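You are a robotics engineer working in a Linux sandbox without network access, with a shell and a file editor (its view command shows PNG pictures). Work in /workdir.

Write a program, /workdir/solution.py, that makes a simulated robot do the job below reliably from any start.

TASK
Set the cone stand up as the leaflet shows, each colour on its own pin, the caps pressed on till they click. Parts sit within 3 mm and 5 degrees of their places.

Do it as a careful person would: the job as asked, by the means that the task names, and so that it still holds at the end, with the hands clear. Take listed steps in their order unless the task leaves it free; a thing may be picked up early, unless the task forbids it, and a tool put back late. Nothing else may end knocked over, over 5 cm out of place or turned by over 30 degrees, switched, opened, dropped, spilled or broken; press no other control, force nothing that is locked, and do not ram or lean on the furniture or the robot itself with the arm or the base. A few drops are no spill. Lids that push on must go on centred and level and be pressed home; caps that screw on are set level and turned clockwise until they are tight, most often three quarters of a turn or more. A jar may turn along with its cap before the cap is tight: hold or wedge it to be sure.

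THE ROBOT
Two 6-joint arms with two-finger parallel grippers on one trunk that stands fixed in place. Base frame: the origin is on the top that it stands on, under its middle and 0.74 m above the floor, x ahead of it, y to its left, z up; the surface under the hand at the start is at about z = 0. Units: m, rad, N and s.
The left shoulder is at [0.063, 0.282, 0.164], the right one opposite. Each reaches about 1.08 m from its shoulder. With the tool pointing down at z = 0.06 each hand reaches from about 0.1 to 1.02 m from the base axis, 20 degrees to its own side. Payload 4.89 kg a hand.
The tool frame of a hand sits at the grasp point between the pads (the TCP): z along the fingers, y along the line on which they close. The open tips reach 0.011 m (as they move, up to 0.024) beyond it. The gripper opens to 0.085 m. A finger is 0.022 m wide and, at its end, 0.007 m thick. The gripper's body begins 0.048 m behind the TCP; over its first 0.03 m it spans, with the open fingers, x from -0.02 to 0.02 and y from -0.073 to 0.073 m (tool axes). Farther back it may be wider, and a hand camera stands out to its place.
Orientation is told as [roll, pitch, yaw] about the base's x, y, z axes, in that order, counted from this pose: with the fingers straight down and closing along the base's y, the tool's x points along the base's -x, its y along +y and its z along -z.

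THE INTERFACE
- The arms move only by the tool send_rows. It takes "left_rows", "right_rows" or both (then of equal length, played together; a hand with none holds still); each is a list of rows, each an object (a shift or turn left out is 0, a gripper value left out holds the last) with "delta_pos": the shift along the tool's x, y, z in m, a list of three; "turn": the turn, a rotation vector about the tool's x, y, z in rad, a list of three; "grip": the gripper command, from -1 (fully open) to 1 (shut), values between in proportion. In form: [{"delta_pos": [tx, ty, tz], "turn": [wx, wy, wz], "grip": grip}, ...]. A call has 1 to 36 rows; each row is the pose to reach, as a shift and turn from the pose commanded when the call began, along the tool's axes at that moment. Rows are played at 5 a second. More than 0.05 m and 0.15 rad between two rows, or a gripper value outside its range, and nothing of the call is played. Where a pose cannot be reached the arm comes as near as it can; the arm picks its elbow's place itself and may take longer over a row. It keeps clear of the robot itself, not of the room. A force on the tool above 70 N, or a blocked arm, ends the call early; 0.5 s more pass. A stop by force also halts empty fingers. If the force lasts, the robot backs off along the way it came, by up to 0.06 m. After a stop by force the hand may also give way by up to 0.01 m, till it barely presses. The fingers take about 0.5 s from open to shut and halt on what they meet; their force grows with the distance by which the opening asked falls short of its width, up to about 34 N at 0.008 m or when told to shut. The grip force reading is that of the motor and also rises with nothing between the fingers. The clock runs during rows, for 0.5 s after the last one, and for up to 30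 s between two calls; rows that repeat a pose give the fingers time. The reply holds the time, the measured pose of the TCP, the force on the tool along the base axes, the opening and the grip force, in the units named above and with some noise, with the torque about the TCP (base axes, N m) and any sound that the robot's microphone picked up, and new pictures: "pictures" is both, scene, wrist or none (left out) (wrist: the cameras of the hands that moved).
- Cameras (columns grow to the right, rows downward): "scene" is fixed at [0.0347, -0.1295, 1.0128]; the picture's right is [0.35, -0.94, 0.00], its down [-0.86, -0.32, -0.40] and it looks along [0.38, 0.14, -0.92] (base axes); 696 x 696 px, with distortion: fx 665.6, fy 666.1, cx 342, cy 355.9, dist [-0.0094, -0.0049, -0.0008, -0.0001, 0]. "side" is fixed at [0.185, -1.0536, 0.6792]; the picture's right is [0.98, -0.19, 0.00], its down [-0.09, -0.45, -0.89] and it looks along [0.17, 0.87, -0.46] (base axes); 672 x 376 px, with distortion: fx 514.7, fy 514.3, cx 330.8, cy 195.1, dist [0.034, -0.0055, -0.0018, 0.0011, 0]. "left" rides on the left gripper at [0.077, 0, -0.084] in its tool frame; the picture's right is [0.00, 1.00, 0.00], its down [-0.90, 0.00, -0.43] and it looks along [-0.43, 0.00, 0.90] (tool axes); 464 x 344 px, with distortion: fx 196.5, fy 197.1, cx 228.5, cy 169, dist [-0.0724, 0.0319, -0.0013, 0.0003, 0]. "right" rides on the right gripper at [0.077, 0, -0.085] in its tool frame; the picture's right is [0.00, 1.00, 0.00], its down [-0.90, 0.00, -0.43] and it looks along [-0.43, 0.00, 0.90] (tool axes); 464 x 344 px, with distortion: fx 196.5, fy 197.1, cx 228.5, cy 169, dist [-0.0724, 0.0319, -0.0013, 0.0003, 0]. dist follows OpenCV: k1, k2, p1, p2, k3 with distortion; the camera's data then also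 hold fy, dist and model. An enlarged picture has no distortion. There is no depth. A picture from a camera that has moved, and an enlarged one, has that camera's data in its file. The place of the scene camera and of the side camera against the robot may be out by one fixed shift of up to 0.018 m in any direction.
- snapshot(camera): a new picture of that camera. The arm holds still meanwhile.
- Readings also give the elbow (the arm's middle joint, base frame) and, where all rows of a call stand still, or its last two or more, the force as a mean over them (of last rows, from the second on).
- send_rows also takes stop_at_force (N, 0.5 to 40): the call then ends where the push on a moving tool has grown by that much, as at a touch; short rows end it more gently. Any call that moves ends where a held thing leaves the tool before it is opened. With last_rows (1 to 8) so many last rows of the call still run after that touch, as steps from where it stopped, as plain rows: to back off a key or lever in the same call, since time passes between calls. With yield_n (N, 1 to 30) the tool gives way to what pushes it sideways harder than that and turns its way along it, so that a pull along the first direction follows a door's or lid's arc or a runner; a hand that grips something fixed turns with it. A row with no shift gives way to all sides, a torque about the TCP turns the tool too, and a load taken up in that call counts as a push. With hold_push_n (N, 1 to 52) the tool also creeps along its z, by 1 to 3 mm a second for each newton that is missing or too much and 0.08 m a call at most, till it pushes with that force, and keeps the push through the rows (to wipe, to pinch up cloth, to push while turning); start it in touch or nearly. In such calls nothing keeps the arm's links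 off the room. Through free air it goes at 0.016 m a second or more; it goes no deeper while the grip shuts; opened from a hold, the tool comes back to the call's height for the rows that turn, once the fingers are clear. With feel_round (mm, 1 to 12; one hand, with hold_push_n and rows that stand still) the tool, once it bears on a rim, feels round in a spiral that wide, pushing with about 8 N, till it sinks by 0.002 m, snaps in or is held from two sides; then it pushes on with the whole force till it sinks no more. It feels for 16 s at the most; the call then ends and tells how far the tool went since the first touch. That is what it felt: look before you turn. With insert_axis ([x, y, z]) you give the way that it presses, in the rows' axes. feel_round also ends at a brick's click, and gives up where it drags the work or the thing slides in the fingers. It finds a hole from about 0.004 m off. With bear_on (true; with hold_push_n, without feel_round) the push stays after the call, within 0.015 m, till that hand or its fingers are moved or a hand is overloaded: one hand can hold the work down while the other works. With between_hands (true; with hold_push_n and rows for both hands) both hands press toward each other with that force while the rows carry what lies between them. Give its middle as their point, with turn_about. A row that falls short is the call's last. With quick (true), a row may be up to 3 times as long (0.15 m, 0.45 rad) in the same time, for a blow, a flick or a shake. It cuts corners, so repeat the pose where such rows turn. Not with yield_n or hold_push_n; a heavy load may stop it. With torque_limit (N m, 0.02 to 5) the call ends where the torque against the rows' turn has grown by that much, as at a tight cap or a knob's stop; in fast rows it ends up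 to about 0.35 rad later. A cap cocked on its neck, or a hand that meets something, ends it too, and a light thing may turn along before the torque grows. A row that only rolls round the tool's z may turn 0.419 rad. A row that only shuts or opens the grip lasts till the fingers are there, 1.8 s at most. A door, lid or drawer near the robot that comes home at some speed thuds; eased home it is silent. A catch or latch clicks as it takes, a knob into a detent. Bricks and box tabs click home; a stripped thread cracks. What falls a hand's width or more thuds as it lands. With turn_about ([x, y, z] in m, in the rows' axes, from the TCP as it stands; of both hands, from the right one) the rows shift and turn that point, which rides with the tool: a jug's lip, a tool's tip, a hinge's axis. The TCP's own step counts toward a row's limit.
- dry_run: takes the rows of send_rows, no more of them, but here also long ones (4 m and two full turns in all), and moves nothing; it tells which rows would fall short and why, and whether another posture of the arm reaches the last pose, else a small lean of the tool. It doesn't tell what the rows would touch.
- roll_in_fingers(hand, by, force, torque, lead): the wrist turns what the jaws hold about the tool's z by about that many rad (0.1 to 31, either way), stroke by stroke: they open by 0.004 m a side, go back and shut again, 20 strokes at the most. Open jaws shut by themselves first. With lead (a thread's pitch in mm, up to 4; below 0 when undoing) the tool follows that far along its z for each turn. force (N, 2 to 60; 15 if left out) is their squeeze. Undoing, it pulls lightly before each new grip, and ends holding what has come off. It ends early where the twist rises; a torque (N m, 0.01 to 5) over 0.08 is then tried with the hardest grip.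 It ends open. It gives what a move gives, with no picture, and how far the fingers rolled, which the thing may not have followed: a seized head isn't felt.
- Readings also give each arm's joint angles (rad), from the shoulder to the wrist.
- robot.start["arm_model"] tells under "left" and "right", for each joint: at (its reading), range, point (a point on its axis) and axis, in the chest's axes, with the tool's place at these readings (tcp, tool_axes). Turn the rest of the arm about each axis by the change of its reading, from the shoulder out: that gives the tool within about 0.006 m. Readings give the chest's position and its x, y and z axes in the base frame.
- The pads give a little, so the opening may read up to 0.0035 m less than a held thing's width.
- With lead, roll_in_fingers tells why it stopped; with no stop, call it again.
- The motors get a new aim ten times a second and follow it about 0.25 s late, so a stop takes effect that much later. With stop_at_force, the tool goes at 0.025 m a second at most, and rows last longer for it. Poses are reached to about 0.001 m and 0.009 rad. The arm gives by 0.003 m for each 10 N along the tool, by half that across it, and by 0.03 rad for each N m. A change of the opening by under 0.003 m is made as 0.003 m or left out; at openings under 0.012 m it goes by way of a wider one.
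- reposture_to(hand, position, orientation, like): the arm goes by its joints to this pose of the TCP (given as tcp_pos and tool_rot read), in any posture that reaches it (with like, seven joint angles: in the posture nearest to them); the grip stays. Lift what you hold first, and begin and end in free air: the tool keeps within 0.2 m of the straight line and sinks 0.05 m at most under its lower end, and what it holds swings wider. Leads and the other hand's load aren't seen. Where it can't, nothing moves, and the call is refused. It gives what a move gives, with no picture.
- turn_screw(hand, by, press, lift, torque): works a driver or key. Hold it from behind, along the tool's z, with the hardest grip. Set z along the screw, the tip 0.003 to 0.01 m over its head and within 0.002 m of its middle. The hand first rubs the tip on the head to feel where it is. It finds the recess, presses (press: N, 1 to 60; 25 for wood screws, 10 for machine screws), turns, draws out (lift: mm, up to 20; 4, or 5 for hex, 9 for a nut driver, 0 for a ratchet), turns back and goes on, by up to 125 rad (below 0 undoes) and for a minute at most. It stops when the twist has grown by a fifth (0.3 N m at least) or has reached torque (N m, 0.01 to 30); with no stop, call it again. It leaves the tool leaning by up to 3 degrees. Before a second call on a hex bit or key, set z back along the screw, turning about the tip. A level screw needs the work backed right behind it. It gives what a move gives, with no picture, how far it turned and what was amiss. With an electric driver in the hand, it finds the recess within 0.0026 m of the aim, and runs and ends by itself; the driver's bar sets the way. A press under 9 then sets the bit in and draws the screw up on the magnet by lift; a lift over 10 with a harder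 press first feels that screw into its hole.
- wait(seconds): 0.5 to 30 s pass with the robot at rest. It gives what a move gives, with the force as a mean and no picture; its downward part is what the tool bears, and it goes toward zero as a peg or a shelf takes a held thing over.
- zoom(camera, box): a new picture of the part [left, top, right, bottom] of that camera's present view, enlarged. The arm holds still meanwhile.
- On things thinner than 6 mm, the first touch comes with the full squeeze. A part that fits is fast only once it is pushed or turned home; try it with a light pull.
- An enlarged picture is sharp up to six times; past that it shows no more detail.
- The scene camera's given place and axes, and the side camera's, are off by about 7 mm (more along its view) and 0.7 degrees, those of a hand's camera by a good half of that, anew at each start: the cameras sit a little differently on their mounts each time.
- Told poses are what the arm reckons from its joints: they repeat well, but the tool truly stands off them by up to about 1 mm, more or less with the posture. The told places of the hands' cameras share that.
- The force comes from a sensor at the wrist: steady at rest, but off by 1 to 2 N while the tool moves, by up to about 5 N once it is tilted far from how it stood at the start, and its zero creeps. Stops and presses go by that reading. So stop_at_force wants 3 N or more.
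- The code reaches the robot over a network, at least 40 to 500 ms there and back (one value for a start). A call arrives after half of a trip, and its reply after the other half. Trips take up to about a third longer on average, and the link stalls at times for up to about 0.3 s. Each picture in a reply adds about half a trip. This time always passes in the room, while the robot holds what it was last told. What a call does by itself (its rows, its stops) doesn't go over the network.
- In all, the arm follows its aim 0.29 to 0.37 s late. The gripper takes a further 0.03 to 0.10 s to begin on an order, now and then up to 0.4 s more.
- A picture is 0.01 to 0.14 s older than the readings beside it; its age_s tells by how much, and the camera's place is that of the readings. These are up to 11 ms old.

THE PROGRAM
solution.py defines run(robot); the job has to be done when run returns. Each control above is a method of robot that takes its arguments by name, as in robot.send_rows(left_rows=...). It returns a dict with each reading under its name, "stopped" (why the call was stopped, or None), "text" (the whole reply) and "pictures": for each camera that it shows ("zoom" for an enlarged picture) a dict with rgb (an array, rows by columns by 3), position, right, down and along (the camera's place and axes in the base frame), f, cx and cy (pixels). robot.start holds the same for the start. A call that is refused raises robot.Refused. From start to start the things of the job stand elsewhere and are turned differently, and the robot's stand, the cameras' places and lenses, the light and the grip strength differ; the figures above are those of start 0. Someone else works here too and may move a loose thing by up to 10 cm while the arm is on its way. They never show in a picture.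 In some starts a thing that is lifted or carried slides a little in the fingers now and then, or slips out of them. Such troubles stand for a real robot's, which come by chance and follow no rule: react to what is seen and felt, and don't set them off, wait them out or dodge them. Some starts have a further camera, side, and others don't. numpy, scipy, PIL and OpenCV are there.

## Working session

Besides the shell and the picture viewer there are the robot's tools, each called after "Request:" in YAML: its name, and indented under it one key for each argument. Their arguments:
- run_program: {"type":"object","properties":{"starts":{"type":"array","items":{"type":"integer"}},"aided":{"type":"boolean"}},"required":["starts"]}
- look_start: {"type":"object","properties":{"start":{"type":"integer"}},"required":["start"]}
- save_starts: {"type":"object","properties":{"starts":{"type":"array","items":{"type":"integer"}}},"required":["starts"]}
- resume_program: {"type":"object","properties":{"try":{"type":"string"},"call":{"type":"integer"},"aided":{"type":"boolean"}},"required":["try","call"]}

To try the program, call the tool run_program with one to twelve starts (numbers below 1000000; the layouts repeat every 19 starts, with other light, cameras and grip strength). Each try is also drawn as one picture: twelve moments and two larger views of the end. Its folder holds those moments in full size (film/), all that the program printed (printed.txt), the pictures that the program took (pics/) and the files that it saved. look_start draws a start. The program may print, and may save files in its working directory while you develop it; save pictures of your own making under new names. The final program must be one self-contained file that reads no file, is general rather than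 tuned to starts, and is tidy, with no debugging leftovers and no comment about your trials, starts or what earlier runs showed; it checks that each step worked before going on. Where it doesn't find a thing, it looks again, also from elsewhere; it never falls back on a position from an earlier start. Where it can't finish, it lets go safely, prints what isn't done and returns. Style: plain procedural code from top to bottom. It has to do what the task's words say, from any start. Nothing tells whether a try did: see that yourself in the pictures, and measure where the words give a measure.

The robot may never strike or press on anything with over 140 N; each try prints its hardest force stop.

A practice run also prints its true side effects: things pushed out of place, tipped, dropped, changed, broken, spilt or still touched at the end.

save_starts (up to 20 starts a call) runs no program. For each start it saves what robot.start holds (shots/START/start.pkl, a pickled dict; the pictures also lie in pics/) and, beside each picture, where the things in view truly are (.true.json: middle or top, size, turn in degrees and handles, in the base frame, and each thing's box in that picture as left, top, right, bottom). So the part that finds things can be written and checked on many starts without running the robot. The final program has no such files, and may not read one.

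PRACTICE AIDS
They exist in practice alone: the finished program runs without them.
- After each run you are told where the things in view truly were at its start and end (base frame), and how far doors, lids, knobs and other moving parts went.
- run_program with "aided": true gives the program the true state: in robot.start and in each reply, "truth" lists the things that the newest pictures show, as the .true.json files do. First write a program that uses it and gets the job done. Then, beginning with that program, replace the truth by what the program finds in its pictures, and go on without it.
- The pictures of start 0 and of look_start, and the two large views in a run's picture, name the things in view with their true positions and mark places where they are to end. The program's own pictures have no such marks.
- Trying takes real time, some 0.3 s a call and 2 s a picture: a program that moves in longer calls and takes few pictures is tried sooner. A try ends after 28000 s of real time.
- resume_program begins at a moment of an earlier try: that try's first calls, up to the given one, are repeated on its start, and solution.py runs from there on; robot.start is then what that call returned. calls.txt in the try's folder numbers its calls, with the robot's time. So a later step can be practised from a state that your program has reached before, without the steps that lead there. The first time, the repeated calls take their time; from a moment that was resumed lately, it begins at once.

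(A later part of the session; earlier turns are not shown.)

```bash
cd /workdir && cat src/50_vision.py src/55_search.py
```

```text
# ---------------------------------------------------------------- pictures

CAMERA_MOUNT = pose((0.077, 0, -0.0843), np.array([[0, -0.9028, -0.4301], [1, 0, 0], [0, -0.4301, 0.9028]]))

USUAL_WOOD = np.array([0.18, -0.33, 4.6])

# Log of red and of blue over green, counted from the table's wood: lowest and highest.
TINTS = {"wood": ((-0.10, -0.14), (0.09, 0.11)), "grey": ((-0.36, 0.13), (-0.06, 0.48)),
         "orange": ((0.13, -1.4), (0.62, -0.04)), "red": ((0.45, 0.0), (1.6, 0.6)),
         "teal": ((-1.8, 0.0), (-0.5, 0.6)), "yellow": ((-0.22, -1.7), (0.13, -0.38))}


def camera_pose(job, picture):
    return picture["told"] @ job["camera_fix"][picture["hand"]]


def project(job, picture, points):
    """Pixels and depths of points."""
    local = place(inverse(camera_pose(job, picture)), points)
    depth = local[..., 2]
    return local[..., :2] / np.maximum(depth, 0.005)[..., None] * picture["f"] + picture["centre"], depth


def on_plane(job, picture, pixels, height):
    """Where the rays through pixels meet a level plane."""
    camera = camera_pose(job, picture)
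    slopes = (np.asarray(pixels, float) - picture["centre"]) / picture["f"]
    rays = np.concatenate([slopes, np.ones_like(slopes[..., :1])], axis=-1) @ camera[:3, :3].T
    return camera[:3, 3] + rays * ((height - camera[2, 3]) / np.minimum(rays[..., 2:], -1e-3))


def look_up(job, picture, image, points):
    """The values of an image at points of the room; 0 outside it."""
    pixels, depth = project(job, picture, points)
    columns, rows = np.moveaxis(np.round(pixels).astype(int), -1, 0)
    inside = (depth > 0.02) & (columns >= 0) & (columns < image.shape[1]) & (rows >= 0) & (rows < image.shape[0])
    return np.where(inside, image[rows * inside, columns * inside], 0)


def read_picture(job, hand, shot):
    """A picture together with where the robot stood when it was taken."""
    left, _, right = np.linalg.svd(np.c_[shot["right"], shot["down"], shot["along"]])
    rgb = np.asarray(shot["rgb"], np.float32)
    load = load_of(job, hand)
    screens = [(gripper_model(opening_of(job, hand)), tool(job, hand))]
    own, other = standing_spheres(job, hand), standing_spheres(job, OTHER[hand])
    return {"hand": hand, "told": pose(shot["position"], left @ right), "f": shot["f"],
            "centre": np.array([shot["cx"], shot["cy"]]), "rgb": rgb,
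            "smooth": cv2.GaussianBlur(22 * np.sqrt(rgb + 10), (0, 0), 0.8),
            "screens": screens, "load": load, "load_pose": load and load["pose"],
            "arms": (np.vstack([own[0][:WRIST - 4], other[0]]), np.r_[own[1][:WRIST - 4], other[1]])}


def photograph(job, hand, points=None, margin=0.012):
    """A picture by a hand's camera: of all it sees, or enlarged to show some points."""
    lens = job["lenses"][hand]
    size = np.array(lens["rgb"].shape[1::-1])
    low, high = np.zeros(2), size
    if points is not None:
        local = place(inverse(tool(job, hand) @ CAMERA_MOUNT @ job["camera_fix"][hand]), np.atleast_2d(points))
        depth = local[:, 2:].clip(0.03)
        rays = np.c_[(local[:, :2] / depth).clip(-1.4, 1.4), np.ones(len(local))]
        matrix = np.array([[lens["f"], 0, lens["cx"]], [0, lens.get("fy", lens["f"]), lens["cy"]], [0, 0, 1]])
        pixels = cv2.projectPoints(rays, np.zeros(3), np.zeros(3), matrix, np.asarray(lens.get("dist", [0.0] * 5), float))[0][:, 0]
        pad = margin * lens["f"] / depth
        low, high = (pixels - pad).min(axis=0).clip(0, size), (pixels + pad).max(axis=0).clip(0, size)
        half = size / 2 * np.clip(((high - low) / size).max(), 1 / 6, 1)
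        middle = ((low + high) / 2).clip(half, size - half)
        low, high = middle - half, middle + half
    reply = job["robot"].zoom(camera=hand, box=[int(round(value)) for value in (*low, *high)])
    return read_picture(job, hand, reply["pictures"]["zoom"])


def portrait(job, hand, part, margin=0.012):
    return photograph(job, hand, place(part["pose"], corners_of(part["model"])), margin)


def fill_hull(job, picture, mask, points):
    pixels, depth = project(job, picture, points)
    if depth.max() > 0.005:
        hull = cv2.convexHull(np.round(pixels.clip(-4000, 4000) * 4).astype(np.int32))
        cv2.fillConvexPoly(mask, hull, 1, cv2.LINE_8, 2)


def silhouette(job, picture, model, at, grow=0.0):
    mask = np.zeros(picture["rgb"].shape[:2], np.uint8)
    for shape in solids(model):
        corners = shape["corners"] + grow * np.sign(np.round(shape["corners"] - shape["corners"].mean(axis=0), 6))
        fill_hull(job, picture, mask, place(at, corners))
    return mask > 0


def robot_mask(job, picture):
    """The pixels that show the robot."""
    if "robot" not in picture:
        mask = np.zeros(picture["rgb"].shape[:2], np.uint8)
        eye = camera_pose(job, picture)[:3, 3]
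        circle = ring(1, 1)[0]
        for centre, radius in zip(*picture["arms"]):
            if project(job, picture, centre)[1] > radius:
                fill_hull(job, picture, mask, centre + 1.05 * radius * circle @ aligning(UP, unit(centre - eye)).T)
        mask = (mask > 0) | silhouette(job, picture, POST[:4], pose(), 0.003)
        picture["robot"] = mask | silhouette(job, picture, *picture["screens"][0], 0.003)
    return picture["robot"]


def taken_mask(job, picture, without=()):
    """The pixels that show the robot or a thing whose place is known."""
    mask = robot_mask(job, picture).copy()
    for part in known(job, without):
        at = picture["load_pose"] if part is picture["load"] else part["pose"]
        mask |= silhouette(job, picture, part["model"], at, 0.003)
    return mask


def free_mask(job, picture, part):
    """The pixels in which a part can be told by its colour."""
    without = [part] + [job["base"]] * (part["colour"] != "pale")
    if part is job["base"]:
        without += [other for other in job["parts"] if other["seat"]]
    key = b"".join(other["pose"].tobytes() for other in known(job, without))
    if picture.get("free", (None,))[0] != key:
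        picture["free"] = (key, ~taken_mask(job, picture, without))
    return picture["free"][1]


def table_mask(job, picture):
    """The pixels whose rays end on the table, ahead of the robot and short of the walls."""
    rows, columns = np.indices(picture["rgb"].shape[:2])
    ground = on_plane(job, picture, np.dstack([columns, rows]), 0.0)
    return (ground[..., 0] > -0.06) & np.all(ground[..., :2] < job["walls"], axis=-1) & (ground[..., 1] > -1.5)


def colours(job, picture):
    """Masks of the colours in a picture, judged against the table's wood."""
    if "colours" not in picture:
        logs = np.log(cv2.GaussianBlur(picture["rgb"], (0, 0), 0.8) + 6)
        tint = np.dstack([logs[..., 0] - logs[..., 1], logs[..., 2] - logs[..., 1], logs[..., 1]])
        wood = job["wood"][picture["hand"]]
        samples = tint[table_mask(job, picture) & ~robot_mask(job, picture)][::7]
        wide = picture["f"] < job["lenses"][picture["hand"]]["f"] * 1.3
        for width in (0.2, 0.12, 0.08) if wide else (0.08,):
            close = samples[np.linalg.norm(samples[:, :2] - wood[:2], axis=1) < width]
            wood = np.median(close, axis=0) if len(close) > 1000 else wood
        if wide:
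            job["wood"][picture["hand"]] = wood
        tint -= wood
        masks = {name: np.all((tint[..., :2] > low) & (tint[..., :2] < high), axis=-1)
                 for name, (low, high) in TINTS.items()}
        masks["orange"] |= (picture["rgb"][..., 0] > 248) & (tint[..., 1] < -0.2)
        masks["black"] = masks["grey"] & (tint[..., 2] < -0.3)
        masks["pale"] = masks["grey"] & (tint[..., 2] > -0.55)
        picture["colours"] = masks
    return picture["colours"]


# ---------------------------------------------------------------- matching a model's edges

ON_TABLE = np.diag([0.008, 0.008, 0.0005, 0.002, 0.002, 0.1])
UNBOUND = np.diag([0.006, 0.006, 0.008, 0.3, 0.3, 0.3])
CAMERA_DOUBT = np.array([0.004, 0.004, 0.004, 0.007, 0.007, 0.007])


def visible_edges(job, picture, part, at):
    """Points of a part's edges that are in plain view, with their pixels and normals there."""
    eye = camera_pose(job, picture)[:3, 3]
    step = 5 * np.linalg.norm(eye - middle_of(part, at)) / picture["f"]
    points, tangents = model_edges(part["model"], place(inverse(at), eye), step)
    points, tangents = place(at, points), tangents @ at[:3, :3].T
    pixels, depth = project(job, picture, points)
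    keep = (depth > 0.03) & np.all((pixels > 4) & (pixels < np.array(picture["rgb"].shape[1::-1]) - 5), axis=1)
    screens = picture["screens"] + [(other["model"], picture["load_pose"] if other is picture["load"] else other["pose"])
                                    for other in known(job, [part])]
    for model, frame in screens:
        if keep.any():
            back = inverse(frame)
            local_eye, local = place(back, eye), place(back, points[keep])
            corners = 1000 * corners_of(model)
            close = hidden_by([box(corners.min(axis=0), corners.max(axis=0))], local_eye, local, 0.001)
            keep[np.flatnonzero(keep)[close]] = ~hidden_by(model, local_eye, local[close], 0.001)
    points, pixels = points[keep], pixels[keep]
    along = unit(project(job, picture, points + 1e-4 * tangents[keep])[0] - pixels)
    return points, pixels, np.c_[-along[:, 1], along[:, 0]]


def nearest_edges(picture, pixels, normals, reach):
    """Along each normal: the offset in pixels of the likeliest edge within reach, and how clear it is."""
    offsets = np.arange(-reach - 1.5, reach + 1.6, 0.5)
    line = pixels[:, None] + offsets[None, :, None] * normals[:, None]
    sideways = np.c_[-normals[:, 1], normals[:, 0]][:, None]
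    profile = sum(cv2.remap(picture["smooth"], (line + shift * sideways).astype(np.float32), None,
                            cv2.INTER_LINEAR, borderMode=cv2.BORDER_REPLICATE) for shift in range(-2, 3)) / 5
    slope, offsets = np.linalg.norm(profile[:, 4:] - profile[:, :-4], axis=2), offsets[2:-2]
    peaks = (slope[:, 1:-1] >= slope[:, :-2]) & (slope[:, 1:-1] > slope[:, 2:])
    merit = peaks * slope[:, 1:-1].clip(0, 40) * np.exp(-1.1 * (offsets[1:-1] / reach) ** 2)
    rows, best = np.arange(len(pixels)), merit.argmax(axis=1) + 1
    before, strength, after = (slope[rows, best + shift] for shift in (-1, 0, 1))
    fraction = (0.5 * (before - after) / np.minimum(before - 2 * strength + after, -1e-6)).clip(-1, 1)
    return offsets[best] + 0.5 * fraction, ((strength - 4) / 16).clip(0, 1) * (merit.max(axis=1) > 0)


def edge_equations(job, picture, part, at, reach):
    """Per edge point: how it moves with the part and with the camera, its offset, weight and tolerance."""
    points, pixels, normals = visible_edges(job, picture, part, at)
    if len(points) < 6:
        return np.zeros((0, 16))
    camera = camera_pose(job, picture)
    local = place(inverse(camera), points)
    span = float(np.clip(reach * picture["f"] / np.median(local[:, 2]), 2.5, 40))
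    offsets, clarity = nearest_edges(picture, pixels, normals, span)
    push = np.c_[normals, -np.sum(normals * local[:, :2], axis=1) / local[:, 2]] * picture["f"] / local[:, 2:]
    in_room = push @ camera[:3, :3].T
    share = min(1.0, 80 / len(points))
    return np.c_[in_room, np.cross(points - middle_of(part, at), in_room), -push, -np.cross(local, push),
                 offsets, clarity, np.full(len(points), share), np.full(len(points), max(0.9, span / 3))]


def displaced(part, at, six):
    """A part's pose after a shift and a turn about its middle."""
    pivot = middle_of(part, at)
    return pose(pivot) @ nudge(six) @ pose(-pivot) @ at


def fit(job, part, pictures, start, freedom, reach, lead=np.zeros(6), calibrate=False):
    """Moves a part's model onto the edges in pictures.

    The columns of freedom are the errors to expect of the start, as shifts and turns in the base's
    axes, and lead is a first guess at them. With calibrate, the camera's place is corrected as well.
    Gives the pose, the share of edges found, and the errors as found.
    """
    doubt = block_diag(freedom, np.diag(CAMERA_DOUBT * calibrate))
    at, moved, support = displaced(part, start, freedom @ lead), np.r_[lead, np.zeros(6)], 0.0
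    for width in np.r_[reach, np.geomspace(reach, 0.0005, 6), 0.0005]:
        rows = np.vstack([edge_equations(job, picture, part, at, width) for picture in pictures])
        if len(rows) < 12:
            return start, 0.0, lead
        slopes, (offsets, clarity, share, tolerance) = rows[:, :12] @ doubt, rows[:, 12:].T
        step = np.zeros(12)
        for _ in range(6):
            misses = offsets - slopes @ step
            weights = clarity * share / (1 + (misses / tolerance) ** 2) ** 2
            step = np.linalg.solve(slopes.T @ (slopes * weights[:, None]) + np.eye(12),
                                   slopes.T @ (weights * offsets) - moved)
        moved += step
        step = doubt @ step
        at = displaced(part, at, step[:6])
        job["camera_fix"][pictures[0]["hand"]] = job["camera_fix"][pictures[0]["hand"]] @ nudge(step[6:])
        support = float(np.mean((np.abs(misses) < 1.2) * np.minimum(1, 4 * clarity)))
    return at, support, moved[:6]


def hunt(job, part, pictures, start, freedom, reach, tries, enough=0.8):
    """Fits again and again from scattered guesses, so that no wrong edge can hold the model."""
    best = fit(job, part, pictures, start, freedom, reach)
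    for index in range(tries):
        if best[1] > enough:
            break
        scatter = job["random"].normal(size=6)
        found = fit(job, part, pictures, start, freedom, reach, best[2] + 0.5 * scatter if index % 2 else scatter)
        if found[1] > best[1] + 0.01:
            best = found
    return best[:2]


def likeness(job, part, pictures, at):
    """How well a part's outline and its colour agree in pictures, and how much of it is in view."""
    hits = misses = seen = 0.0
    for picture in pictures:
        body = silhouette(job, picture, part["model"], at)
        if not body.any():
            continue
        free, masks = free_mask(job, picture, part), colours(job, picture)
        rim = silhouette(job, picture, part["model"], at, 0.008) & ~silhouette(job, picture, part["model"], at, 0.001)
        pixels = project(job, picture, place(at, corners_of(part["model"])))[0]
        framed = np.mean(np.all((pixels >= 0) & (pixels < body.shape[::-1]), axis=1))
        own = masks[part["colour"]]
        foreign = masks["wood"] if part["kind"] == "cone" else ~own
        hits += np.sum(body & free & own) / body.sum()
        misses += (np.sum(body & free & foreign) + np.sum(rim & free & own)) / body.sum()
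        seen = max(seen, framed * np.sum(body & free) / body.sum())
    return hits / (hits + misses + 0.02), seen


# ---------------------------------------------------------------- finding things

MAP_STEP = 0.003
MAP_X, MAP_Y = np.arange(-0.05, 0.9, MAP_STEP), np.arange(-0.7, 0.8, MAP_STEP)

# Length, width and height of the flat pale top by which a part is found.
SLABS = {"base": (0.25, 0.13, 0.018), "guide": (0.19, 0.025, 0.028), "mast": (0.25, 0.012, 0.012),
         "leaflet": (0.42, 0.19, 0.0)}


def ground_share(job, pictures, images, masks, height):
    """A map of a level plane: of the pictures that show each spot, the share in which it is marked."""
    spots = np.stack(np.meshgrid(MAP_X, MAP_Y, [height], indexing="ij"), axis=-1)[:, :, 0]
    votes = np.array([look_up(job, picture, mask * (1 + image), spots)
                      for picture, image, mask in zip(pictures, images, masks)])
    seen = (votes > 0).sum(axis=0)
    return ((votes == 2).sum(axis=0) / np.maximum(seen, 1)).astype(np.float32), seen > 0


def find_walls(job, pictures):
    """The table ends at the walls ahead and on the left."""
    wood, _ = ground_share(job, pictures, [colours(job, p)["wood"] for p in pictures],
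                           [~robot_mask(job, p) for p in pictures], 0.0)
    table = cv2.morphologyEx((wood > 0.3).astype(np.uint8), cv2.MORPH_OPEN, np.ones((9, 9), np.uint8))
    rows, columns = np.flatnonzero(table.sum(axis=1) > 30), np.flatnonzero(table.sum(axis=0) > 30)
    if len(rows) and len(columns):
        job["walls"] = np.array([MAP_X[rows[-1]], MAP_Y[columns[-1]]])


def slab_guesses(job, part, pictures, allowed):
    """Places and directions where a pale oblong of a part's size stands out from the table."""
    length, width, height = SLABS[part["kind"]]
    free = [free_mask(job, picture, part) & table_mask(job, picture) for picture in pictures]
    if part["kind"] == "leaflet":
        wood, seen = ground_share(job, pictures, [colours(job, p)["wood"] for p in pictures], free, height)
        share = (wood == 0).astype(np.float32)
    else:
        share, seen = ground_share(job, pictures, [colours(job, p)["pale"] for p in pictures], free, height)
    signed = np.where(seen, 2 * share - 1, 0).astype(np.float32)
    span = np.arange(-int(0.6 * np.hypot(length, width) / MAP_STEP), int(0.6 * np.hypot(length, width) / MAP_STEP) + 1)
    x, y = np.meshgrid(span * MAP_STEP, span * MAP_STEP, indexing="ij")
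    best, best_yaw = np.full(signed.shape, -2.0), np.zeros(signed.shape)
    for yaw in np.radians(np.arange(0, 180, 2 if width < 0.02 else 4)):
        outside = np.maximum(np.abs(x * np.cos(yaw) + y * np.sin(yaw)) - length / 2,
                             np.abs(y * np.cos(yaw) - x * np.sin(yaw)) - width / 2)
        inner, rim = outside <= 0, (outside > 0.002) & (outside < 0.011)
        score = cv2.filter2D(signed, -1, (inner / inner.sum() - rim / rim.sum()).astype(np.float32) / 2,
                             borderType=cv2.BORDER_CONSTANT)
        best_yaw[score > best] = yaw
        best = np.maximum(best, score)
    spots = np.stack(np.meshgrid(MAP_X, MAP_Y, indexing="ij"), axis=-1)
    best[~allowed(spots)] = -2
    for _ in range(2):
        peak = np.unravel_index(best.argmax(), best.shape)
        if best[peak] > 0.35:
            yield (*spots[peak], best_yaw[peak])
        best[np.linalg.norm(spots - spots[peak], axis=-1) < 0.06] = -2


def blob_guesses(job, part, pictures, allowed):
    """Places and directions of patches of a part's colour that have about its size."""
    guesses = []
    for picture in pictures:
        mask = colours(job, picture)[part["colour"]] & free_mask(job, picture, part)
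        mask = cv2.morphologyEx(mask.astype(np.uint8), cv2.MORPH_OPEN, np.ones((3, 3), np.uint8))
        for outline in cv2.findContours(mask, cv2.RETR_EXTERNAL, cv2.CHAIN_APPROX_NONE)[0]:
            moments = cv2.moments(outline)
            if moments["m00"] < 25:
                continue
            pixel = np.array([moments["m10"], moments["m01"]]) / moments["m00"]
            spot = on_plane(job, picture, pixel, MIDDLES[part["kind"]][2])
            if not allowed(spot[:2]):
                continue
            usual = silhouette(job, picture, part["model"], flat_pose(*spot[:2]) @ RESTS[part["kind"]][0]).sum()
            if 0.2 < moments["m00"] / max(usual, 1) < 4:
                guesses.append((abs(np.log(moments["m00"] / usual)), picture, pixel, outline[:, 0]))
    return [guess[1:] for guess in sorted(guesses, key=lambda guess: guess[0])]


def starting_poses(job, part, pictures, allowed, fallen):
    """Poses from which to start matching a part's model."""
    rests = RESTS[part["kind"]] if fallen else RESTS[part["kind"]][:1]
    if part["kind"] in SLABS:
        for (x, y, yaw), rest, flip in itertools.product(slab_guesses(job, part, pictures, allowed), rests, (0, np.pi)):
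            yield flat_pose(x, y, yaw + flip) @ rest
        if len(RESTS[part["kind"]]) == 1 and not (fallen and part["kind"] == "mast"):
            return
    tried = []
    for picture, pixel, outline in blob_guesses(job, part, pictures, allowed):
        for (index, rest), floor in itertools.product(enumerate(rests), (0, PLATE_TOP)):
            spot = on_plane(job, picture, pixel, floor + middle_of(part, rest)[2])
            on_plate = distance_to(MODELS["base"][:1], place(inverse(job["base"]["pose"]), spot * (1, 1, 0))) < 0.01
            if (floor and not on_plate) or any(index == done and np.linalg.norm(spot - other) < 0.008 for done, other in tried):
                continue
            tried.append((index, spot))
            longest = heading(np.linalg.svd(on_plane(job, picture, outline, spot[2]) - spot, full_matrices=False)[2][0])
            turns = 2 if part["kind"] in SLABS else 1 if abs(rest[2, 2]) > 0.99 else 12
            for yaw in longest + 2 * np.pi * np.arange(turns) / turns:
                yield flat_pose(spot[0], spot[1], yaw, floor) @ rest


def search(job, part, pictures, near=None, within=0.13, fallen=False, hints=()):
    """Looks for a part in pictures, anywhere on the table or near a place; gives its pose or None."""
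    def allowed(spots):
        on_table = np.all(spots < job["walls"], axis=-1) & (spots[..., 0] > -0.06) & (spots[..., 1] > -0.68)
        return on_table if near is None else on_table & (np.linalg.norm(spots - near[:2], axis=-1) < within)

    def rate(at, support):
        alike, seen = likeness(job, part, pictures, at)
        return alike * support * (alike > 0.5 and seen > 0.4 and support > 0.4), support, at

    starts = [(likeness(job, part, pictures, start)[0], start)
              for start in [*hints, *starting_poses(job, part, pictures, allowed, fallen)]]
    starts = [start for alike, start in sorted(starts, key=lambda entry: -entry[0]) if alike > 0.25]
    reach = 0.025 if part["kind"] == "leaflet" else 0.006
    found = [(0, 0, None)]
    for start in starts[:10 if fallen else 4]:
        found.append(rate(*hunt(job, part, pictures, start, ON_TABLE, reach, 5, 0.72)))
        if not fallen and found[-1][0] > 0.45:
            break
    best = max(found, key=lambda entry: entry[0])
    if fallen and best[1] < 0.75:
        for start in starts[:3]:
            askew = rate(*hunt(job, part, pictures, start, UNBOUND, reach, 12, 0.75))
            best = askew if askew[0] > best[0] + 0.06 else best
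    return best[2]


def find_clutter(job, pictures):
    """Marks the room taken by other things: spots through which no picture sees the table."""
    spots = np.stack(np.meshgrid(np.arange(0.0, job["walls"][0], 0.01), np.arange(-0.8, job["walls"][1], 0.01),
                                 np.arange(0.015, 0.29, 0.015), indexing="ij"), axis=-1).reshape(-1, 3)
    clear, filled = np.zeros(len(spots), bool), np.zeros(len(spots), int)
    for picture in pictures:
        usable = table_mask(job, picture) & ~taken_mask(job, picture)
        other = (usable & ~colours(job, picture)["wood"]).astype(np.uint8)
        other = cv2.dilate(cv2.morphologyEx(other, cv2.MORPH_OPEN, np.ones((3, 3), np.uint8)), np.ones((5, 5), np.uint8))
        votes = look_up(job, picture, usable * (1 + other), spots)
        clear |= votes == 1
        filled += votes == 2
    spots = spots[~clear & (filled >= 2)]
    for part in known(job):
        spots = spots[distance_to(part["model"], place(inverse(part["pose"]), spots)) > 0.025]
    job["clutter"] = cKDTree(np.vstack([spots, -9 * UP]))
```

```bash
cd /workdir && cat src/60_looking.py src/65_planning.py
```

```text
# ---------------------------------------------------------------- looking

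def camera_at(position, yaw, lean):
    """The tool pose that puts the hand's camera at a position."""
    rotation = tool_rotation(yaw, lean)
    return pose(position - rotation @ CAMERA_MOUNT[:3, 3], rotation)


def view_of(point, yaw, lean, distance):
    """The tool pose from which the hand's camera sees a point clear of the fingers."""
    sight = tool_rotation(yaw, lean) @ CAMERA_MOUNT[:3, :3] @ unit(np.array([0, -0.15, 1]))
    return camera_at(point - distance * sight, yaw, lean)


def look_from(job, hand, point, yaws, leans, distance):
    """Takes a hand to the safest of some views of a point; tells whether it got to one."""
    views = np.array([view_of(point, yaw, np.radians(lean), distance) for yaw in yaws for lean in leans])
    costs = prospects(job, hand, views[:, None])
    return any(costs[index] < BLOCKED and go_to(job, hand, [views[index]]) for index in np.argsort(costs)[:3])


def overview(job):
    """Pictures of the whole table from high above it."""
    pictures = []
    for hand in HANDS:
        rise(job, hand, max(0.0, 0.39 - tool(job, hand)[2, 3]))
        glide(job, hand, pose((0.42, 0.29 * SIDE[hand], 0.42), TOOL_DOWN))
    for hand in HANDS:
        for x, y, yaw, lean in ((0.38, 0.27, 0, -5), (0.36, 0.27, 0, 25), (0.32, 0.05, -30, 25), (0.40, 0.05, 0, -5)):
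            glide(job, hand, camera_at((x, y * SIDE[hand], 0.5), np.radians(yaw * SIDE[hand]), np.radians(lean)))
            pictures.append(photograph(job, hand))
        glide(job, hand, pose((0.42, 0.29 * SIDE[hand], 0.42), TOOL_DOWN))
    return pictures


def calibrate(job, pictures):
    """Finds where the cameras truly sit on their hands from their pictures of the base."""
    base = job["base"]
    for hand in HANDS:
        own = [picture for picture in pictures if picture["hand"] == hand]
        if own:
            at = hunt(job, base, own, base["pose"], ON_TABLE, 0.006, 4)[0]
            for reach in (0.006, 0.002):
                at = fit(job, base, own, at, ON_TABLE, reach, calibrate=True)[0]
            set_pose(job, base, at)


def calibrate_closely(job, hand):
    pictures = []
    for yaw, lean in ((-2.1, 10), (-0.7, -20), (0.7, 15), (2.1, -15), (0, 30)):
        yaws = yaw - 0.5 * SIDE[hand] + np.array([0, -0.3, 0.3])
        if look_from(job, hand, middle_of(job["base"]) + 0.02 * UP, yaws, (lean, lean / 2), 0.3):
            pictures.append(portrait(job, hand, job["base"]))
    calibrate(job, pictures)


def take_stock(job, pictures):
    for part in job["parts"]:
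        if part["pose"] is None:
            part["pose"] = search(job, part, pictures)
    find_clutter(job, pictures)


def survey(job):
    """Finds the walls, the parts and what else stands about, and calibrates the cameras."""
    base = job["base"]
    pictures = overview(job)
    find_walls(job, pictures)
    base["pose"] = search(job, base, pictures)
    if base["pose"] is None:
        raise Setback("the base is not to be seen")
    calibrate(job, pictures)
    take_stock(job, pictures)
    if look_from(job, "right", np.array([0.36, -0.5, 0]), (0, 0.5, -0.5), (10, 20), 0.52):
        pictures.append(photograph(job, "right"))
        find_clutter(job, pictures)
    for hand in HANDS:
        calibrate_closely(job, hand)
    take_stock(job, pictures)


def measure(job, part, pictures, freedom=ON_TABLE, reach=0.003, tries=6):
    """Refines a part's pose in pictures; tells whether it was there."""
    at, support = hunt(job, part, pictures, part["pose"], freedom, reach, tries)
    if support > 0.6:
        set_pose(job, part, at)
    return support > 0.6


def measure_load(job, part):
    """Finds how a part sits between the pads, where it may have slid or swivelled."""
    hand = part["hand"]
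    axes = tool(job, hand)[:3, :3]
    pictures = [portrait(job, hand, part, 0.008)]
    firm = block_diag(axes * (0.001, 0.002, 0.001), axes * (0.015, 0.015, 0.015))
    at, support = hunt(job, part, pictures, part["pose"], firm, 0.002, 4)
    if support > 0.78:
        return set_pose(job, part, at)
    pictures = [portrait(job, hand, part, 0.025)]
    loose = block_diag(axes * (0.005, 0.002, 0.007), axes * (0.04, 0.12, 0.04))
    if not measure(job, part, pictures, loose, 0.003, 60):
        raise Setback(f"the {name_of(part)} cannot be made out in the fingers")


def refresh(job, pictures):
    """Drops what is known of loose parts that pictures show to be gone; tells whether there were any."""
    gone = False
    for part in known(job):
        if not part["hand"] and not part["seat"] and part["kind"] not in ("base", "leaflet"):
            alike, seen = likeness(job, part, pictures, part["pose"])
            if seen > 0.8 and alike < 0.3:
                lose(part)
                gone = True
    return gone


def views_round(job, point, distance, part=None):
    """Pictures of a place from two sides, by a hand that is free: wide ones, or of one part."""
    pictures = []
    for hand in sorted(HANDS, key=lambda hand: np.linalg.norm(job["feet"][hand] + (0.3, 0, 0) - point)):
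        if len(pictures) < 2 and not load_of(job, hand):
            set_opening(job, hand, FULLY_OPEN)
            first = job["random"].uniform(-1.6, -0.6)
            for yaw in (first, first + 2.0):
                if look_from(job, hand, point, yaw + np.linspace(-0.6, 0.6, 5), (-10, 10), distance):
                    pictures.append(portrait(job, hand, part, 0.03) if part else photograph(job, hand))
    return pictures


def relocate(job, part, hints=()):
    """Looks for a part that is not where it was: first round that place, then all over the table."""
    near = part["last_seen"] if part["last_seen"] is not None else np.array([0.3, 0, 0])
    spots = [np.array([x, y, 0.0]) for x in (0.15, 0.45) for y in (-0.4, -0.15, 0.1, 0.35)]
    pictures = []
    for spot in [near * (1, 1, 0)] + sorted(spots, key=lambda spot: np.linalg.norm(spot - near)):
        pictures = pictures[-2:] + views_round(job, spot, 0.42)
        if not pictures:
            continue
        refresh(job, pictures[-2:])
        part["pose"] = search(job, part, pictures, fallen=True, hints=hints)
        if part["pose"] is not None:
            rough = part["pose"]
            close = views_round(job, middle_of(part), 0.3, part)
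            part["pose"] = search(job, part, close + pictures[-1:], middle_of(part), 0.05, True, [rough, *hints])
            if part["pose"] is not None:
                return
    raise Setback(f"the {name_of(part)} is not to be seen")


# ---------------------------------------------------------------- choosing hand and grip

# The height of a part's underside once it is home, and how far it travels on its pin or in its socket.
SEAT_HEIGHTS = {"holder": 0.018, "cone": 0.0222, "cap": 0.1352, "mast": 0.018, "guide": 0.225}
TRAVELS = {"holder": 0.128, "cone": 0.124, "cap": 0.011, "mast": 0.040, "guide": 0.025}
HOVER = 0.025

# Ways to hold a part: the hand's lean and yaw on it in degrees, the height of the pads on its axis,
# their overlap and the width between them in mm, and a penalty. The later ones suit fallen parts.
GRIPS = {
    "holder": [(25, 0, 33, 11, 37, 0), (35, 0, 33, 11, 37, 0.15), (45, 0, 30, 11, 38, 0.3),
               (-45, 0, 30, 11, 38, 0.8), (-58, 0, 28, 11, 38, 1.0),
               (140, 0, 6, 11, 50, 2), (-140, 0, 6, 11, 50, 2)],
    "cone": [(0, 0, 85, 11, 46, 0), (20, 0, 85, 11, 46, 0.15), (-20, 0, 85, 11, 46, 0.2),
             (45, 0, 68, 11, 50, 0.4), (-45, 0, 68, 11, 50, 0.5), (-58, 0, 65, 11, 50, 0.8),
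             (140, 0, 30, 11, 58, 2), (-140, 0, 30, 11, 58, 2)],
    "cap": [(0, 0, 6, 11, 32, 0), (20, 0, 6, 11, 32, 0.3), (-20, 0, 6, 11, 32, 0.3),
            (45, 0, 6, 9, 32, 0.8), (-45, 0, 6, 9, 32, 0.8), (135, 0, 6, 7, 32, 2), (-135, 0, 6, 7, 32, 2)],
    "mast": [(-45, 0, 130, 11, 12, 0), (-45, 0, 150, 11, 12, 0.1), (-45, 0, 170, 11, 12, 0.2),
             (-55, 0, 135, 11, 12, 0.15), (-35, 0, 135, 11, 12, 0.15)],
    "guide": [(0, 0, 28, 11, 25, 0), (20, 0, 28, 11, 25, 0.2), (-20, 0, 28, 11, 25, 0.3),
              (90, 90, 10, 10, 25, 1), (-90, 90, 10, 10, 25, 1)],
}


def carrier_of(job, seat):
    return job["base"] if seat["kind"] != "guide" else next(part for part in job["parts"] if part["kind"] == "mast")


def seat_pose(job, seat):
    return carrier_of(job, seat)["pose"] @ pose((*seat["spot"], SEAT_HEIGHTS[seat["kind"]]))


def column(at, height):
    """Poses straight down to a pose."""
    return np.array([shifted(at, share * height * UP) for share in (1, 0.8, 0.6, 0.4, 0.2, 0.1, 0)])


def from_above(at):
    """Whether a tool pose comes down on the table with its fingers side by side."""
    return abs(at[2, 1]) < 0.2 and at[2, 2] < -0.45


def pad_height(at, width):
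    """How high the lowest corner of the pads is."""
    return place(at, [(x, y, finger_tip(width)) for x in (-0.011, 0.011) for y in (-width / 2, width / 2)])[:, 2].min()


def floor_under(job, part):
    """The height of what a part lies on: the base's plate or the table."""
    spot = place(inverse(job["base"]["pose"]), middle_of(part) * (1, 1, 0) + 0.009 * UP)
    return PLATE_TOP * (distance_to(MODELS["base"][:1], spot) < 0)


def pick_height(job, part):
    return 0.15 if floor_under(job, part) else 0.1


def grasps(job, part, lean, yaw, height, overlap, width):
    """Tool poses that take a part where it is with one grip, each with the part's matching turn."""
    grip = (pose((0, 0, height / 1000), tool_rotation(*np.radians([yaw, lean])))
            @ pose((0, 0, overlap / 1000 - finger_tip(width / 1000))))
    for symmetry in symmetries(part["kind"]):
        at = part["pose"] @ symmetry @ grip
        if from_above(at):
            yield shifted(at, max(0.0, floor_under(job, part) + 0.0015 - pad_height(at, width / 1000)) * UP), symmetry


def seat_options(job, part, hand, grip, width, seat):
    """Ways to bring a part in a grip to its seat, best first: risk, its turn there, and the tool's run."""
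    kind, home = part["kind"], seat_pose(job, seat)
    turns = [symmetry for symmetry in symmetries(kind) if symmetry[2, 2] > 0]
    runs = np.array([column(home @ symmetry @ inverse(grip), TRAVELS[kind] + HOVER) for symmetry in turns])
    costs = prospects(job, hand, runs, hand_spheres(width + 0.012, part, grip), [part], landing=True)
    costs += BLOCKED * (runs[:, 0, 2, 2] > 0.2)
    if kind == "mast":
        socket = place(home, [(x, y, TRAVELS[kind]) for x in (-0.01, 0.01) for y in (-0.01, 0.01)])
        for index, other in itertools.product(range(len(runs)), known(job, [part])):
            back = inverse(other["pose"])
            if other["seat"]:
                eye = place(back @ runs[index, 0], CAMERA_MOUNT[:3, 3])
                costs[index] += 3 * hidden_by(other["model"], eye, place(back, socket), 0.003).any()
    return [(costs[index], turns[index], runs[index]) for index in np.argsort(costs) if costs[index] < BLOCKED]


def free_spots(job, part):
    """A few places on the table with room all round, not far from a part."""
    spots = np.array(list(itertools.product(np.arange(0.15, 0.6, 0.025), np.arange(-0.35, 0.4, 0.025), [0.015])))
    room = np.min([job["clutter"].query(spots)[0], (job["walls"] - spots[:, :2]).min(axis=1) - 0.05]
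                  + [np.linalg.norm(spots - foot, axis=1) - 0.17 for foot in job["feet"].values()]
                  + [model_gaps(other["model"], other["pose"], spots[:, None], np.zeros(1))
                     for other in known(job, [part])], axis=0)
    merit = room.clip(None, 0.11) - 0.08 * np.linalg.norm(spots[:, :2] - middle_of(part)[:2], axis=1)
    chosen = []
    for spot in spots[np.argsort(-merit)]:
        if len(chosen) < 4 and all(np.linalg.norm(spot - other) > 0.08 for other in chosen):
            chosen.append(spot)
    return chosen


def table_options(job, part, hand, grip, width):
    """Ways to set a part in a grip down, upright if it can be: risk, its pose there, and the tool's run."""
    goals = []
    for rest, flip in itertools.product(RESTS[part["kind"]], (0, np.pi)):
        at = rest @ flat_pose(0, 0, flip)
        if from_above(at @ inverse(grip)) and pad_height(at @ inverse(grip), width) > 0.0005:
            goals += [flat_pose(spot[0], spot[1], yaw) @ at for spot in free_spots(job, part)
                      for yaw in np.arange(0, 6.2, np.pi / 6)]
    if not goals:
        return []
    runs = np.array([column(goal @ inverse(grip), 0.08) for goal in goals])
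    costs = prospects(job, hand, runs, hand_spheres(width + 0.016, part, grip), [part], landing=True)
    costs += [5 * (1 - goal[2, 2]) for goal in goals]
    return [(costs[index], goals[index], runs[index]) for index in np.argsort(costs) if costs[index] < BLOCKED]


def pick_plans(job, part, seat):
    """Ways to take a part, best first: straight to its seat, or else to set it down the better way up."""
    picks = []
    for hand, (*grip, penalty) in itertools.product(HANDS, GRIPS[part["kind"]]):
        options, width = list(grasps(job, part, *grip)), grip[-1] / 1000
        if options:
            runs = np.array([column(at, pick_height(job, part)) for at, _ in options])
            costs = prospects(job, hand, runs, hand_spheres(width + 0.02), [part], landing=True)
            costs += penalty + job["random"].uniform(0, 0.02 + 0.5 * seat["setbacks"], len(costs))
            best = [{"cost": costs[index], "hand": hand, "run": runs[index], "turn": options[index][1], "width": width}
                    for index in np.argsort(costs)[:3] if costs[index] < BLOCKED]
            picks += [best] if best else []
    plans = []
    for direct in (True, False):
        for best in picks:
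            hand, width = best[0]["hand"], best[0]["width"]
            grip = inverse(best[0]["run"][-1]) @ part["pose"] @ best[0]["turn"]
            onward = (seat_options(job, part, hand, grip, width, seat) if direct
                      else table_options(job, part, hand, grip, width))
            plans += [dict(plan, cost=plan["cost"] + cost + 4 * (not direct), direct=direct)
                      for plan in best for cost, *_ in onward[:1]]
        if plans and min(plan["cost"] for plan in plans) < 5:
            break
    return sorted(plans, key=lambda plan: plan["cost"])
```

```bash
cd /workdir && cat src/70_handling.py src/80_run.py; cat dev/build.py dev/wrapper.py; ls; ls runs
```

```text
# ---------------------------------------------------------------- taking and fitting parts

def back_out(job, hand, part, top, reason):
    """Gives up a pick; the part is to be looked for anew."""
    glide(job, hand, pose((*tool(job, hand)[:2, 3], top), tool(job, hand)[:3, :3]))
    if part["pose"] is not None:
        lose(part)
    raise Setback(reason)


def pick(job, part, seat):
    """Takes a part from where it lies; tells whether that grip will do for its seat."""
    for plan in pick_plans(job, part, seat)[:8]:
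        set_opening(job, plan["hand"], plan["width"] + 0.02)
        if go_to(job, plan["hand"], plan["run"]):
            break
    else:
        raise Setback(f"no hand can get at the {name_of(part)}")
    hand, width, top = plan["hand"], plan["width"], plan["run"][0, 2, 3]
    if refresh(job, [photograph(job, hand)]):
        raise Setback("something has been moved")
    part["pose"] = part["pose"] @ plan["turn"]
    grasp = inverse(part["pose"]) @ plan["run"][-1]
    for height in (0.045, 0.0):
        if not measure(job, part, [portrait(job, hand, part, 0.02)]):
            back_out(job, hand, part, top, f"the {name_of(part)} is not where it was")
        target = shifted(part["pose"] @ grasp, height * UP)
        settle(job, hand, pose((*target[:2, 3], tool(job, hand)[2, 3]), target[:3, :3]), tolerance=0.001)
        if feel_down(job, hand, tool(job, hand)[2, 3] - target[2, 3], 0.005, 6):
            back_out(job, hand, part, top, f"the fingers met something on their way to the {name_of(part)}")
    set_opening(job, hand, 0)
    if abs(opening_of(job, hand) - width) > 0.006:
        set_opening(job, hand, width + 0.02)
        back_out(job, hand, part, top, f"the fingers missed the {name_of(part)}")
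    part.update(hand=hand, width=opening_of(job, hand), grip=inverse(tool(job, hand)) @ part["pose"])
    rise(job, hand, top - tool(job, hand)[2, 3])
    return plan["direct"]


def align(job, part, goal, height):
    """Holds a part at a height over its goal."""
    settle(job, part["hand"], goal @ pose(height * UP) @ inverse(part["grip"]), part["grip"][:3, 3], 0.0002)


def height_over(part, goal):
    return place(inverse(goal), part["pose"][:3, 3])[2]


def let_go(job, part, room):
    hand = part["hand"]
    set_opening(job, hand, part["width"] + room)
    part["hand"] = None


def set_down(job, part):
    """Stands a held part on a free spot of the table."""
    hand = part["hand"]
    for _, goal, run in table_options(job, part, hand, part["grip"], part["width"])[:6]:
        if go_to(job, hand, run):
            break
    else:
        raise Setback(f"there is no place to set the {name_of(part)} down")
    measure_load(job, part)
    align(job, part, shifted(goal, 0.012 * UP), 0)
    feel_down(job, hand, 0.016, 0.0008, 4)
    let_go(job, part, 0.016)
    part["pose"] = goal
    rise(job, hand, 0.08)


def measure_carrier(job, part, seat):
    """Measures what a held part goes onto; a square hole or peg is seen from both sides."""
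    hand, carrier = part["hand"], carrier_of(job, seat)
    mouth, here = place(seat_pose(job, seat), TRAVELS[part["kind"]] * UP), tool(job, hand)
    pictures = [portrait(job, hand, carrier)] if carrier is job["base"] else []
    if part["kind"] in ("mast", "guide"):
        for side in (-0.03, 0.03):
            glide(job, hand, here @ pose((0, side, 0)))
            pictures.append(photograph(job, hand, mouth, 0.025))
        glide(job, hand, here)
    else:
        pictures.append(photograph(job, hand, mouth, 0.03))
    freedom = (0.003, 0.003, 0.001, 0.002, 0.002, 0.02) if carrier is job["base"] else (0.002, 0.002, 0.002, 0.01, 0.01, 0.03)
    if not measure(job, carrier, pictures, np.diag(freedom), tries=12):
        raise Setback(f"the {name_of(carrier)} is not where it was")


def insert(job, part, seat):
    """Brings a held part over its seat, lowers it home and lets go; tells whether there was a way."""
    hand, kind = part["hand"], part["kind"]
    for _, symmetry, run in seat_options(job, part, hand, part["grip"], part["width"], seat)[:4]:
        if go_to(job, hand, run):
            break
    else:
        return False
    before = part["grip"]
    measure_load(job, part)
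    if gap(before, part["grip"])[0] > 0.006 or gap(before, part["grip"])[1] > 0.08:
        raise Setback(f"the {name_of(part)} has slid in the fingers")
    align(job, part, seat_pose(job, seat) @ symmetry, TRAVELS[kind] + HOVER)
    measure_carrier(job, part, seat)
    goal = seat_pose(job, seat) @ symmetry
    axis = goal[:3, 2]
    for attempt in range(4):
        measure_load(job, part)
        align(job, part, goal, TRAVELS[kind] + 0.005)
        measure_load(job, part)
        align(job, part, goal, TRAVELS[kind] + 0.002)
        feel_down(job, hand, 0.008, 0.0006, 5, axis)
        if height_over(part, goal) < TRAVELS[kind] - 0.003:
            break
        rise(job, hand, 0.006)
    else:
        raise Setback(f"the {name_of(part)} does not go in")
    job["sounds"].clear()
    if not feel_down(job, hand, height_over(part, goal) - 0.006, 0.003, 8, axis):
        feel_down(job, hand, height_over(part, goal) + 0.009, 0.0008, 30 if kind == "cap" else 5, axis)
    part["clicked"] = any("snap" in sound or "click" in sound for sound in job["sounds"])
    let_go(job, part, 0.012)
    part["pose"] = seat_pose(job, seat)
    if kind == "mast":
        glide(job, hand, tool(job, hand) @ pose((0, 0, -0.05)))
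    else:
        rise(job, hand, TRAVELS[kind] + HOVER)
    if not measure(job, part, [portrait(job, hand, part)], np.diag([0.001, 0.001, 0.003, 0.015, 0.015, 0.03]), tries=12):
        lose(part)
    return True


def is_home(job, part, seat):
    """Whether a part sits at its seat, well within what the job allows."""
    offset = inverse(seat_pose(job, seat)) @ part["pose"]
    return np.linalg.norm(offset[:3, 3]) < 0.0025 and angle_between(offset[:3, 2], UP) < 0.07


def fill(job, seat):
    """Gets a part of the right kind onto a seat, one step at a time, each from what is known by then."""
    direct = True
    while seat["setbacks"] < 10:
        fitting = [part for part in job["parts"] if (part["kind"], part["colour"]) == (seat["kind"], seat["colour"])
                   and not part["seat"]]
        missing = [part for part in job["parts"] if part["pose"] is None]
        try:
            if missing:
                relocate(job, missing[0], [seat_pose(job, seat)] if any(missing[0] is part for part in fitting) else [])
                continue
            part = min(fitting, key=lambda part: (not part["hand"], not is_home(job, part, seat), part["pose"][2, 2] > 0.9))
            if part["hand"]:
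                measure_load(job, part)
                if not (direct and insert(job, part, seat)):
                    seat["setbacks"] += 0.5
                    set_down(job, part)
            elif is_home(job, part, seat):
                part["seat"] = seat
                return
            else:
                direct = pick(job, part, seat)
        except Setback as setback:
            seat["setbacks"] += 1
            print(f"{setback}; trying again")
    raise Setback(f"the {seat['kind']} could not be fitted")


# ---------------------------------------------------------------- the job

def leaflet_steps():
    """The seats to be filled, in the leaflet's order."""
    seats = [("holder", "black", pin) for pin in PINS]
    seats += [("cone", colour, pin) for colour, pin in zip(CONE_ORDER, PINS)]
    seats += [("cap", "orange", pin) for pin in PINS]
    seats += [("mast", "pale", SOCKET), ("guide", "pale", (0, 0))]
    return [{"kind": kind, "colour": colour, "spot": np.array(spot) / 1000, "setbacks": 0}
            for kind, colour, spot in seats]


def new_job(robot, seats):
    parts = [new_part("base", "pale"), new_part("leaflet", "pale")]
    parts += [new_part(seat["kind"], seat["colour"]) for seat in sorted(seats, key=lambda seat: seat["kind"] != "cone")]
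    return {"robot": robot, "state": robot.start, "parts": parts, "base": parts[0],
            "lenses": robot.start["pictures"], "camera_fix": {hand: pose() for hand in HANDS},
            "wood": {hand: USUAL_WOOD for hand in HANDS}, "random": np.random.default_rng(0), "sounds": [],
            "feet": {hand: np.array(robot.start["arm_model"][hand]["point"][0]) for hand in HANDS},
            "walls": np.array([0.9, 0.8]), "clutter": cKDTree([-9 * UP])}


def run(robot):
    seats = leaflet_steps()
    job = new_job(robot, seats)
    try:
        survey(job)
        for seat in seats:
            fill(job, seat)
    except Setback as setback:
        print(f"Not done: {setback}")
    for hand in HANDS:
        travel(job, hand, arm_chain(job, hand, parkings(job, hand)[0])[0][0])
import glob,sys
text=''.join(open(f).read() for f in sorted(glob.glob('/workdir/src/*.py')))
if 'final' not in sys.argv: text+=open('/workdir/dev/wrapper.py').read()
for a in sys.argv[1:]:
    if a.startswith('only='): text=text.replace('#EXTRA',f'_fill1 = fill\ndef fill(job, seat):\n    if seat["kind"] in {a[5:].split(",")!r}: _fill1(job, seat)\n#EXTRA')
    if a.endswith('.py'): text=text.replace('#EXTRA',open(a).read()+'\n#EXTRA')
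compile(text,'solution.py','exec')
open('/workdir/solution.py','w').write(text); print(len(text.splitlines()),'lines')


# ================================================================ DEV ONLY
import pickle as _pickle, time as _time, traceback as _tb, sys as _sys
np.set_printoptions(precision=1, suppress=True, linewidth=200)
_LOG = open("dev.log", "w"); _SHOTS = []; _JOB = {}; _T0 = _time.time()
def _log(*a):
    j = _JOB.get("job"); print(f"[{_JOB.get('n',0)}|{j['state']['clock'] if j else 0:.0f}]", *a, file=_LOG, flush=True)
def _d(a, b, part=None):
    p = MIDDLES[part["kind"]] * 0 if part else np.zeros(3)
    return f"{(place(b,p)-place(a,p))*1e3}mm {turn_vector(b[:3,:3]@a[:3,:3].T)*1e3}mrad"
def _draw(job, part, pic, at, text):
    im = np.ascontiguousarray(pic["rgb"].clip(0, 255).astype(np.uint8))
    for u in visible_edges(job, pic, part, at)[1]: cv2.circle(im, (int(u[0] * 8), int(u[1] * 8)), 6, (0, 255, 0), -1, cv2.LINE_AA, 3)
    cv2.putText(im, f"{len(_SHOTS)} {text}", (4, 16), 0, 0.5, (255, 0, 255), 1, cv2.LINE_AA)
    _SHOTS.append(cv2.imencode(".jpg", im[:, :, ::-1], [1, 88])[1])
def _slim(job):
    j = {k: v for k, v in job.items() if k not in ("robot", "lenses", "state")}
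    j["state"] = {k: v for k, v in job["state"].items() if k != "pictures"}
    j["lenses"] = {h: {k: (v if k != "rgb" else v[:, :, :0]) for k, v in job["lenses"][h].items()} for h in HANDS}
    return j
def _pack(pics):
    return [{k: (v.astype(np.uint8) if k == "rgb" else v) for k, v in p.items() if k not in ("smooth", "colours", "robot", "free")} for p in pics]
_CASES = []
def _case(name, job, part, pics, *a):
    import zlib
    _CASES.append((name, len(_SHOTS), zlib.compress(_pickle.dumps((_slim(job), part, _pack(pics), a)), 1)))
class _Robot:
    def __init__(s, r): s._r = r; s.start = r.start; s.Refused = r.Refused
    def __getattr__(s, name):
        def call(**kw):
            _JOB["n"] = _JOB.get("n", 0) + 1
            r = getattr(s._r, name)(**kw)
            if name == "dry_run":
                if "fall short" in r["text"]: _log("DRY", r["text"][:300].replace("\n", " | "))
            else:
                h = "left" if "left_rows" in kw else "right"
                if r.get("heard") or (r.get("stopped") and "as much as was asked" not in r["stopped"]):
                    _log("  reply", str(r.get("stopped"))[:90], r.get("heard"), r.get(h + "_force"), r.get(h + "_tcp_pos"), r.get(h + "_gripper_width"))
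            if r.get("truth"): _JOB["truth"] = r["truth"]
            return r
        return call
def _wrap(name, before=None, after=None):
    if name not in globals(): return
    f = globals()[name]
    def g(*a, **k):
        m = before(*a, **k) if before else None
        try: r = f(*a, **k)
        except Setback as e:
            if not getattr(e, "seen", 0): _log("SETBACK in", name, e); e.seen = 1
            raise
        if after: after(m, r, *a, **k)
        return r
    globals()[name] = g
_fit0 = fit
def fit(job, part, pictures, start, *a, **k):
    r = _fit0(job, part, pictures, start, *a, **k); _JOB["fit"] = r; _JOB["fits"] = _JOB.get("fits", 0) + 1; return r
def _h0(job, part, pics, start, *a, **k):
    if _JOB.get("quiet"): return
    _JOB["fits"] = 0; _case("hunt", job, part, pics, start, *a)
def _h1(m, r, job, part, pics, start, *a, **k):
    if _JOB.get("quiet"): return
    ax = tool(job, part["hand"])[:3, :3] if part["hand"] else np.eye(3)
    rel = (inverse(job['base']['pose']) @ r[0])
    _log(f"  m#{len(_SHOTS)}", part["kind"] + "*" * bool(part["hand"]), f"{r[1]:.2f}/{_JOB['fits']}", ax.T @ (r[0][:3, 3] - start[:3, 3]) * 1e3, (ax.T @ turn_vector(r[0][:3, :3] @ start[:3, :3].T) * 1e3).round().astype(int),
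         f"B{rel[:3, 3] * 1e3}" if not part["hand"] and rel[2, 3] > 0.012 and abs(rel[0, 3]) < 0.13 and abs(rel[1, 3]) < 0.07 else "")
    for p in pics: _draw(job, part, p, r[0], f"{name_of(part)} {r[1]:.2f}")
_wrap("hunt", _h0, _h1)
def _quiet(name):
    f = globals()[name]
    def g(*a, **k):
        _JOB["quiet"] = _JOB.get("quiet", 0) + 1
        try: return f(*a, **k)
        finally: _JOB["quiet"] -= 1
    globals()[name] = g
_quiet("search"); _quiet("calibrate")
def _s1(m, r, job, part, pics, *a, **k):
    if r is None or len(pics) < 8: _log(f"  search #{len(_SHOTS)}", name_of(part), None if r is None else f"{middle_of(part, r) * 1e3} up {r[2,2]:.2f}")
    if len(pics) < 8:
        for p in pics: _draw(job, part, p, r if r is not None else pose((0, 0, -9)), "search " + name_of(part))
_wrap("search", lambda job, part, pics, *a, **k: _case("search", job, part, pics, a, k) if len(pics) < 8 else None, _s1)
_wrap("calibrate", None, lambda m, r, job, pics: _log("calib", len(pics), f"sup {_JOB['fit'][1]:.2f}", *[_d(pose(), job["camera_fix"][h]) for h in HANDS], job["base"]["pose"][:3, 3] * 1e3))
_wrap("fill", lambda job, seat: _log("FILL", seat["kind"], seat["colour"], seat["spot"] * 1e3, f"real {_time.time() - _T0:.0f}s"))
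_wrap("pick_plans", None, lambda m, r, job, part, *a: _log("  plans", middle_of(part) * 1e3, [f"{p['cost']:.2f} {p['hand']} {np.degrees(angle_between(p['run'][0][:3, 2], -UP)):.0f} {p['direct']}" for p in r[:1]]))
_wrap("go_to", None, lambda m, r, job, hand, tools: r or _log("  NO WAY", hand, tools[0][:3, 3] * 1e3))
_wrap("travel", None, lambda m, r, job, hand, goal, *a: r or _log("  no route", hand, goal[:3, 3] * 1e3))
def _f1(m, r, job, hand, depth, step, force, *a):
    p = load_of(job, hand)
    if p and depth > 0: _log(f"  down {depth*1e3:.1f} stop={r} F={job['state'][hand + '_force']} B{(inverse(job['base']['pose']) @ p['pose'])[:3, 3] * 1e3}")
_wrap("feel_down", None, _f1)
for _n in ("pick", "insert", "set_down", "measure_load", "relocate", "survey", "glide", "play"): _wrap(_n)
_wrap("new_job", None, lambda m, r, *a: _JOB.update(job=r))
_wrap("lose", lambda part: _log("  LOSE", name_of(part), middle_of(part) * 1e3))
_wrap("set_down", lambda job, part: _log("  SET DOWN", name_of(part)))
#EXTRA
_run0 = run
def run(robot):
    try: _run0(_Robot(robot))
    except Exception:
        _log(_tb.format_exc()); print(_tb.format_exc()[-600:])
    finally:
        _log("END", f"real {_time.time() - _T0:.0f}s")
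        _pickle.dump({"shots": _SHOTS, "cases": _CASES, "job": _slim(_JOB["job"])}, open("log.pkl", "wb"))
dev
pics
runs
shots
solution.py
src
start0
view
002_start0
003_start0
004_start0
005_start0
006_start0
007_start1
007_start14
007_start3
007_start4
007_start6
007_start7
008_start19
008_start21
008_start24
008_start27
008_start28
008_start29
008_start30
008_start31
008_start32
008_start34
008_start35
008_start36
009_start4
010_start4
```

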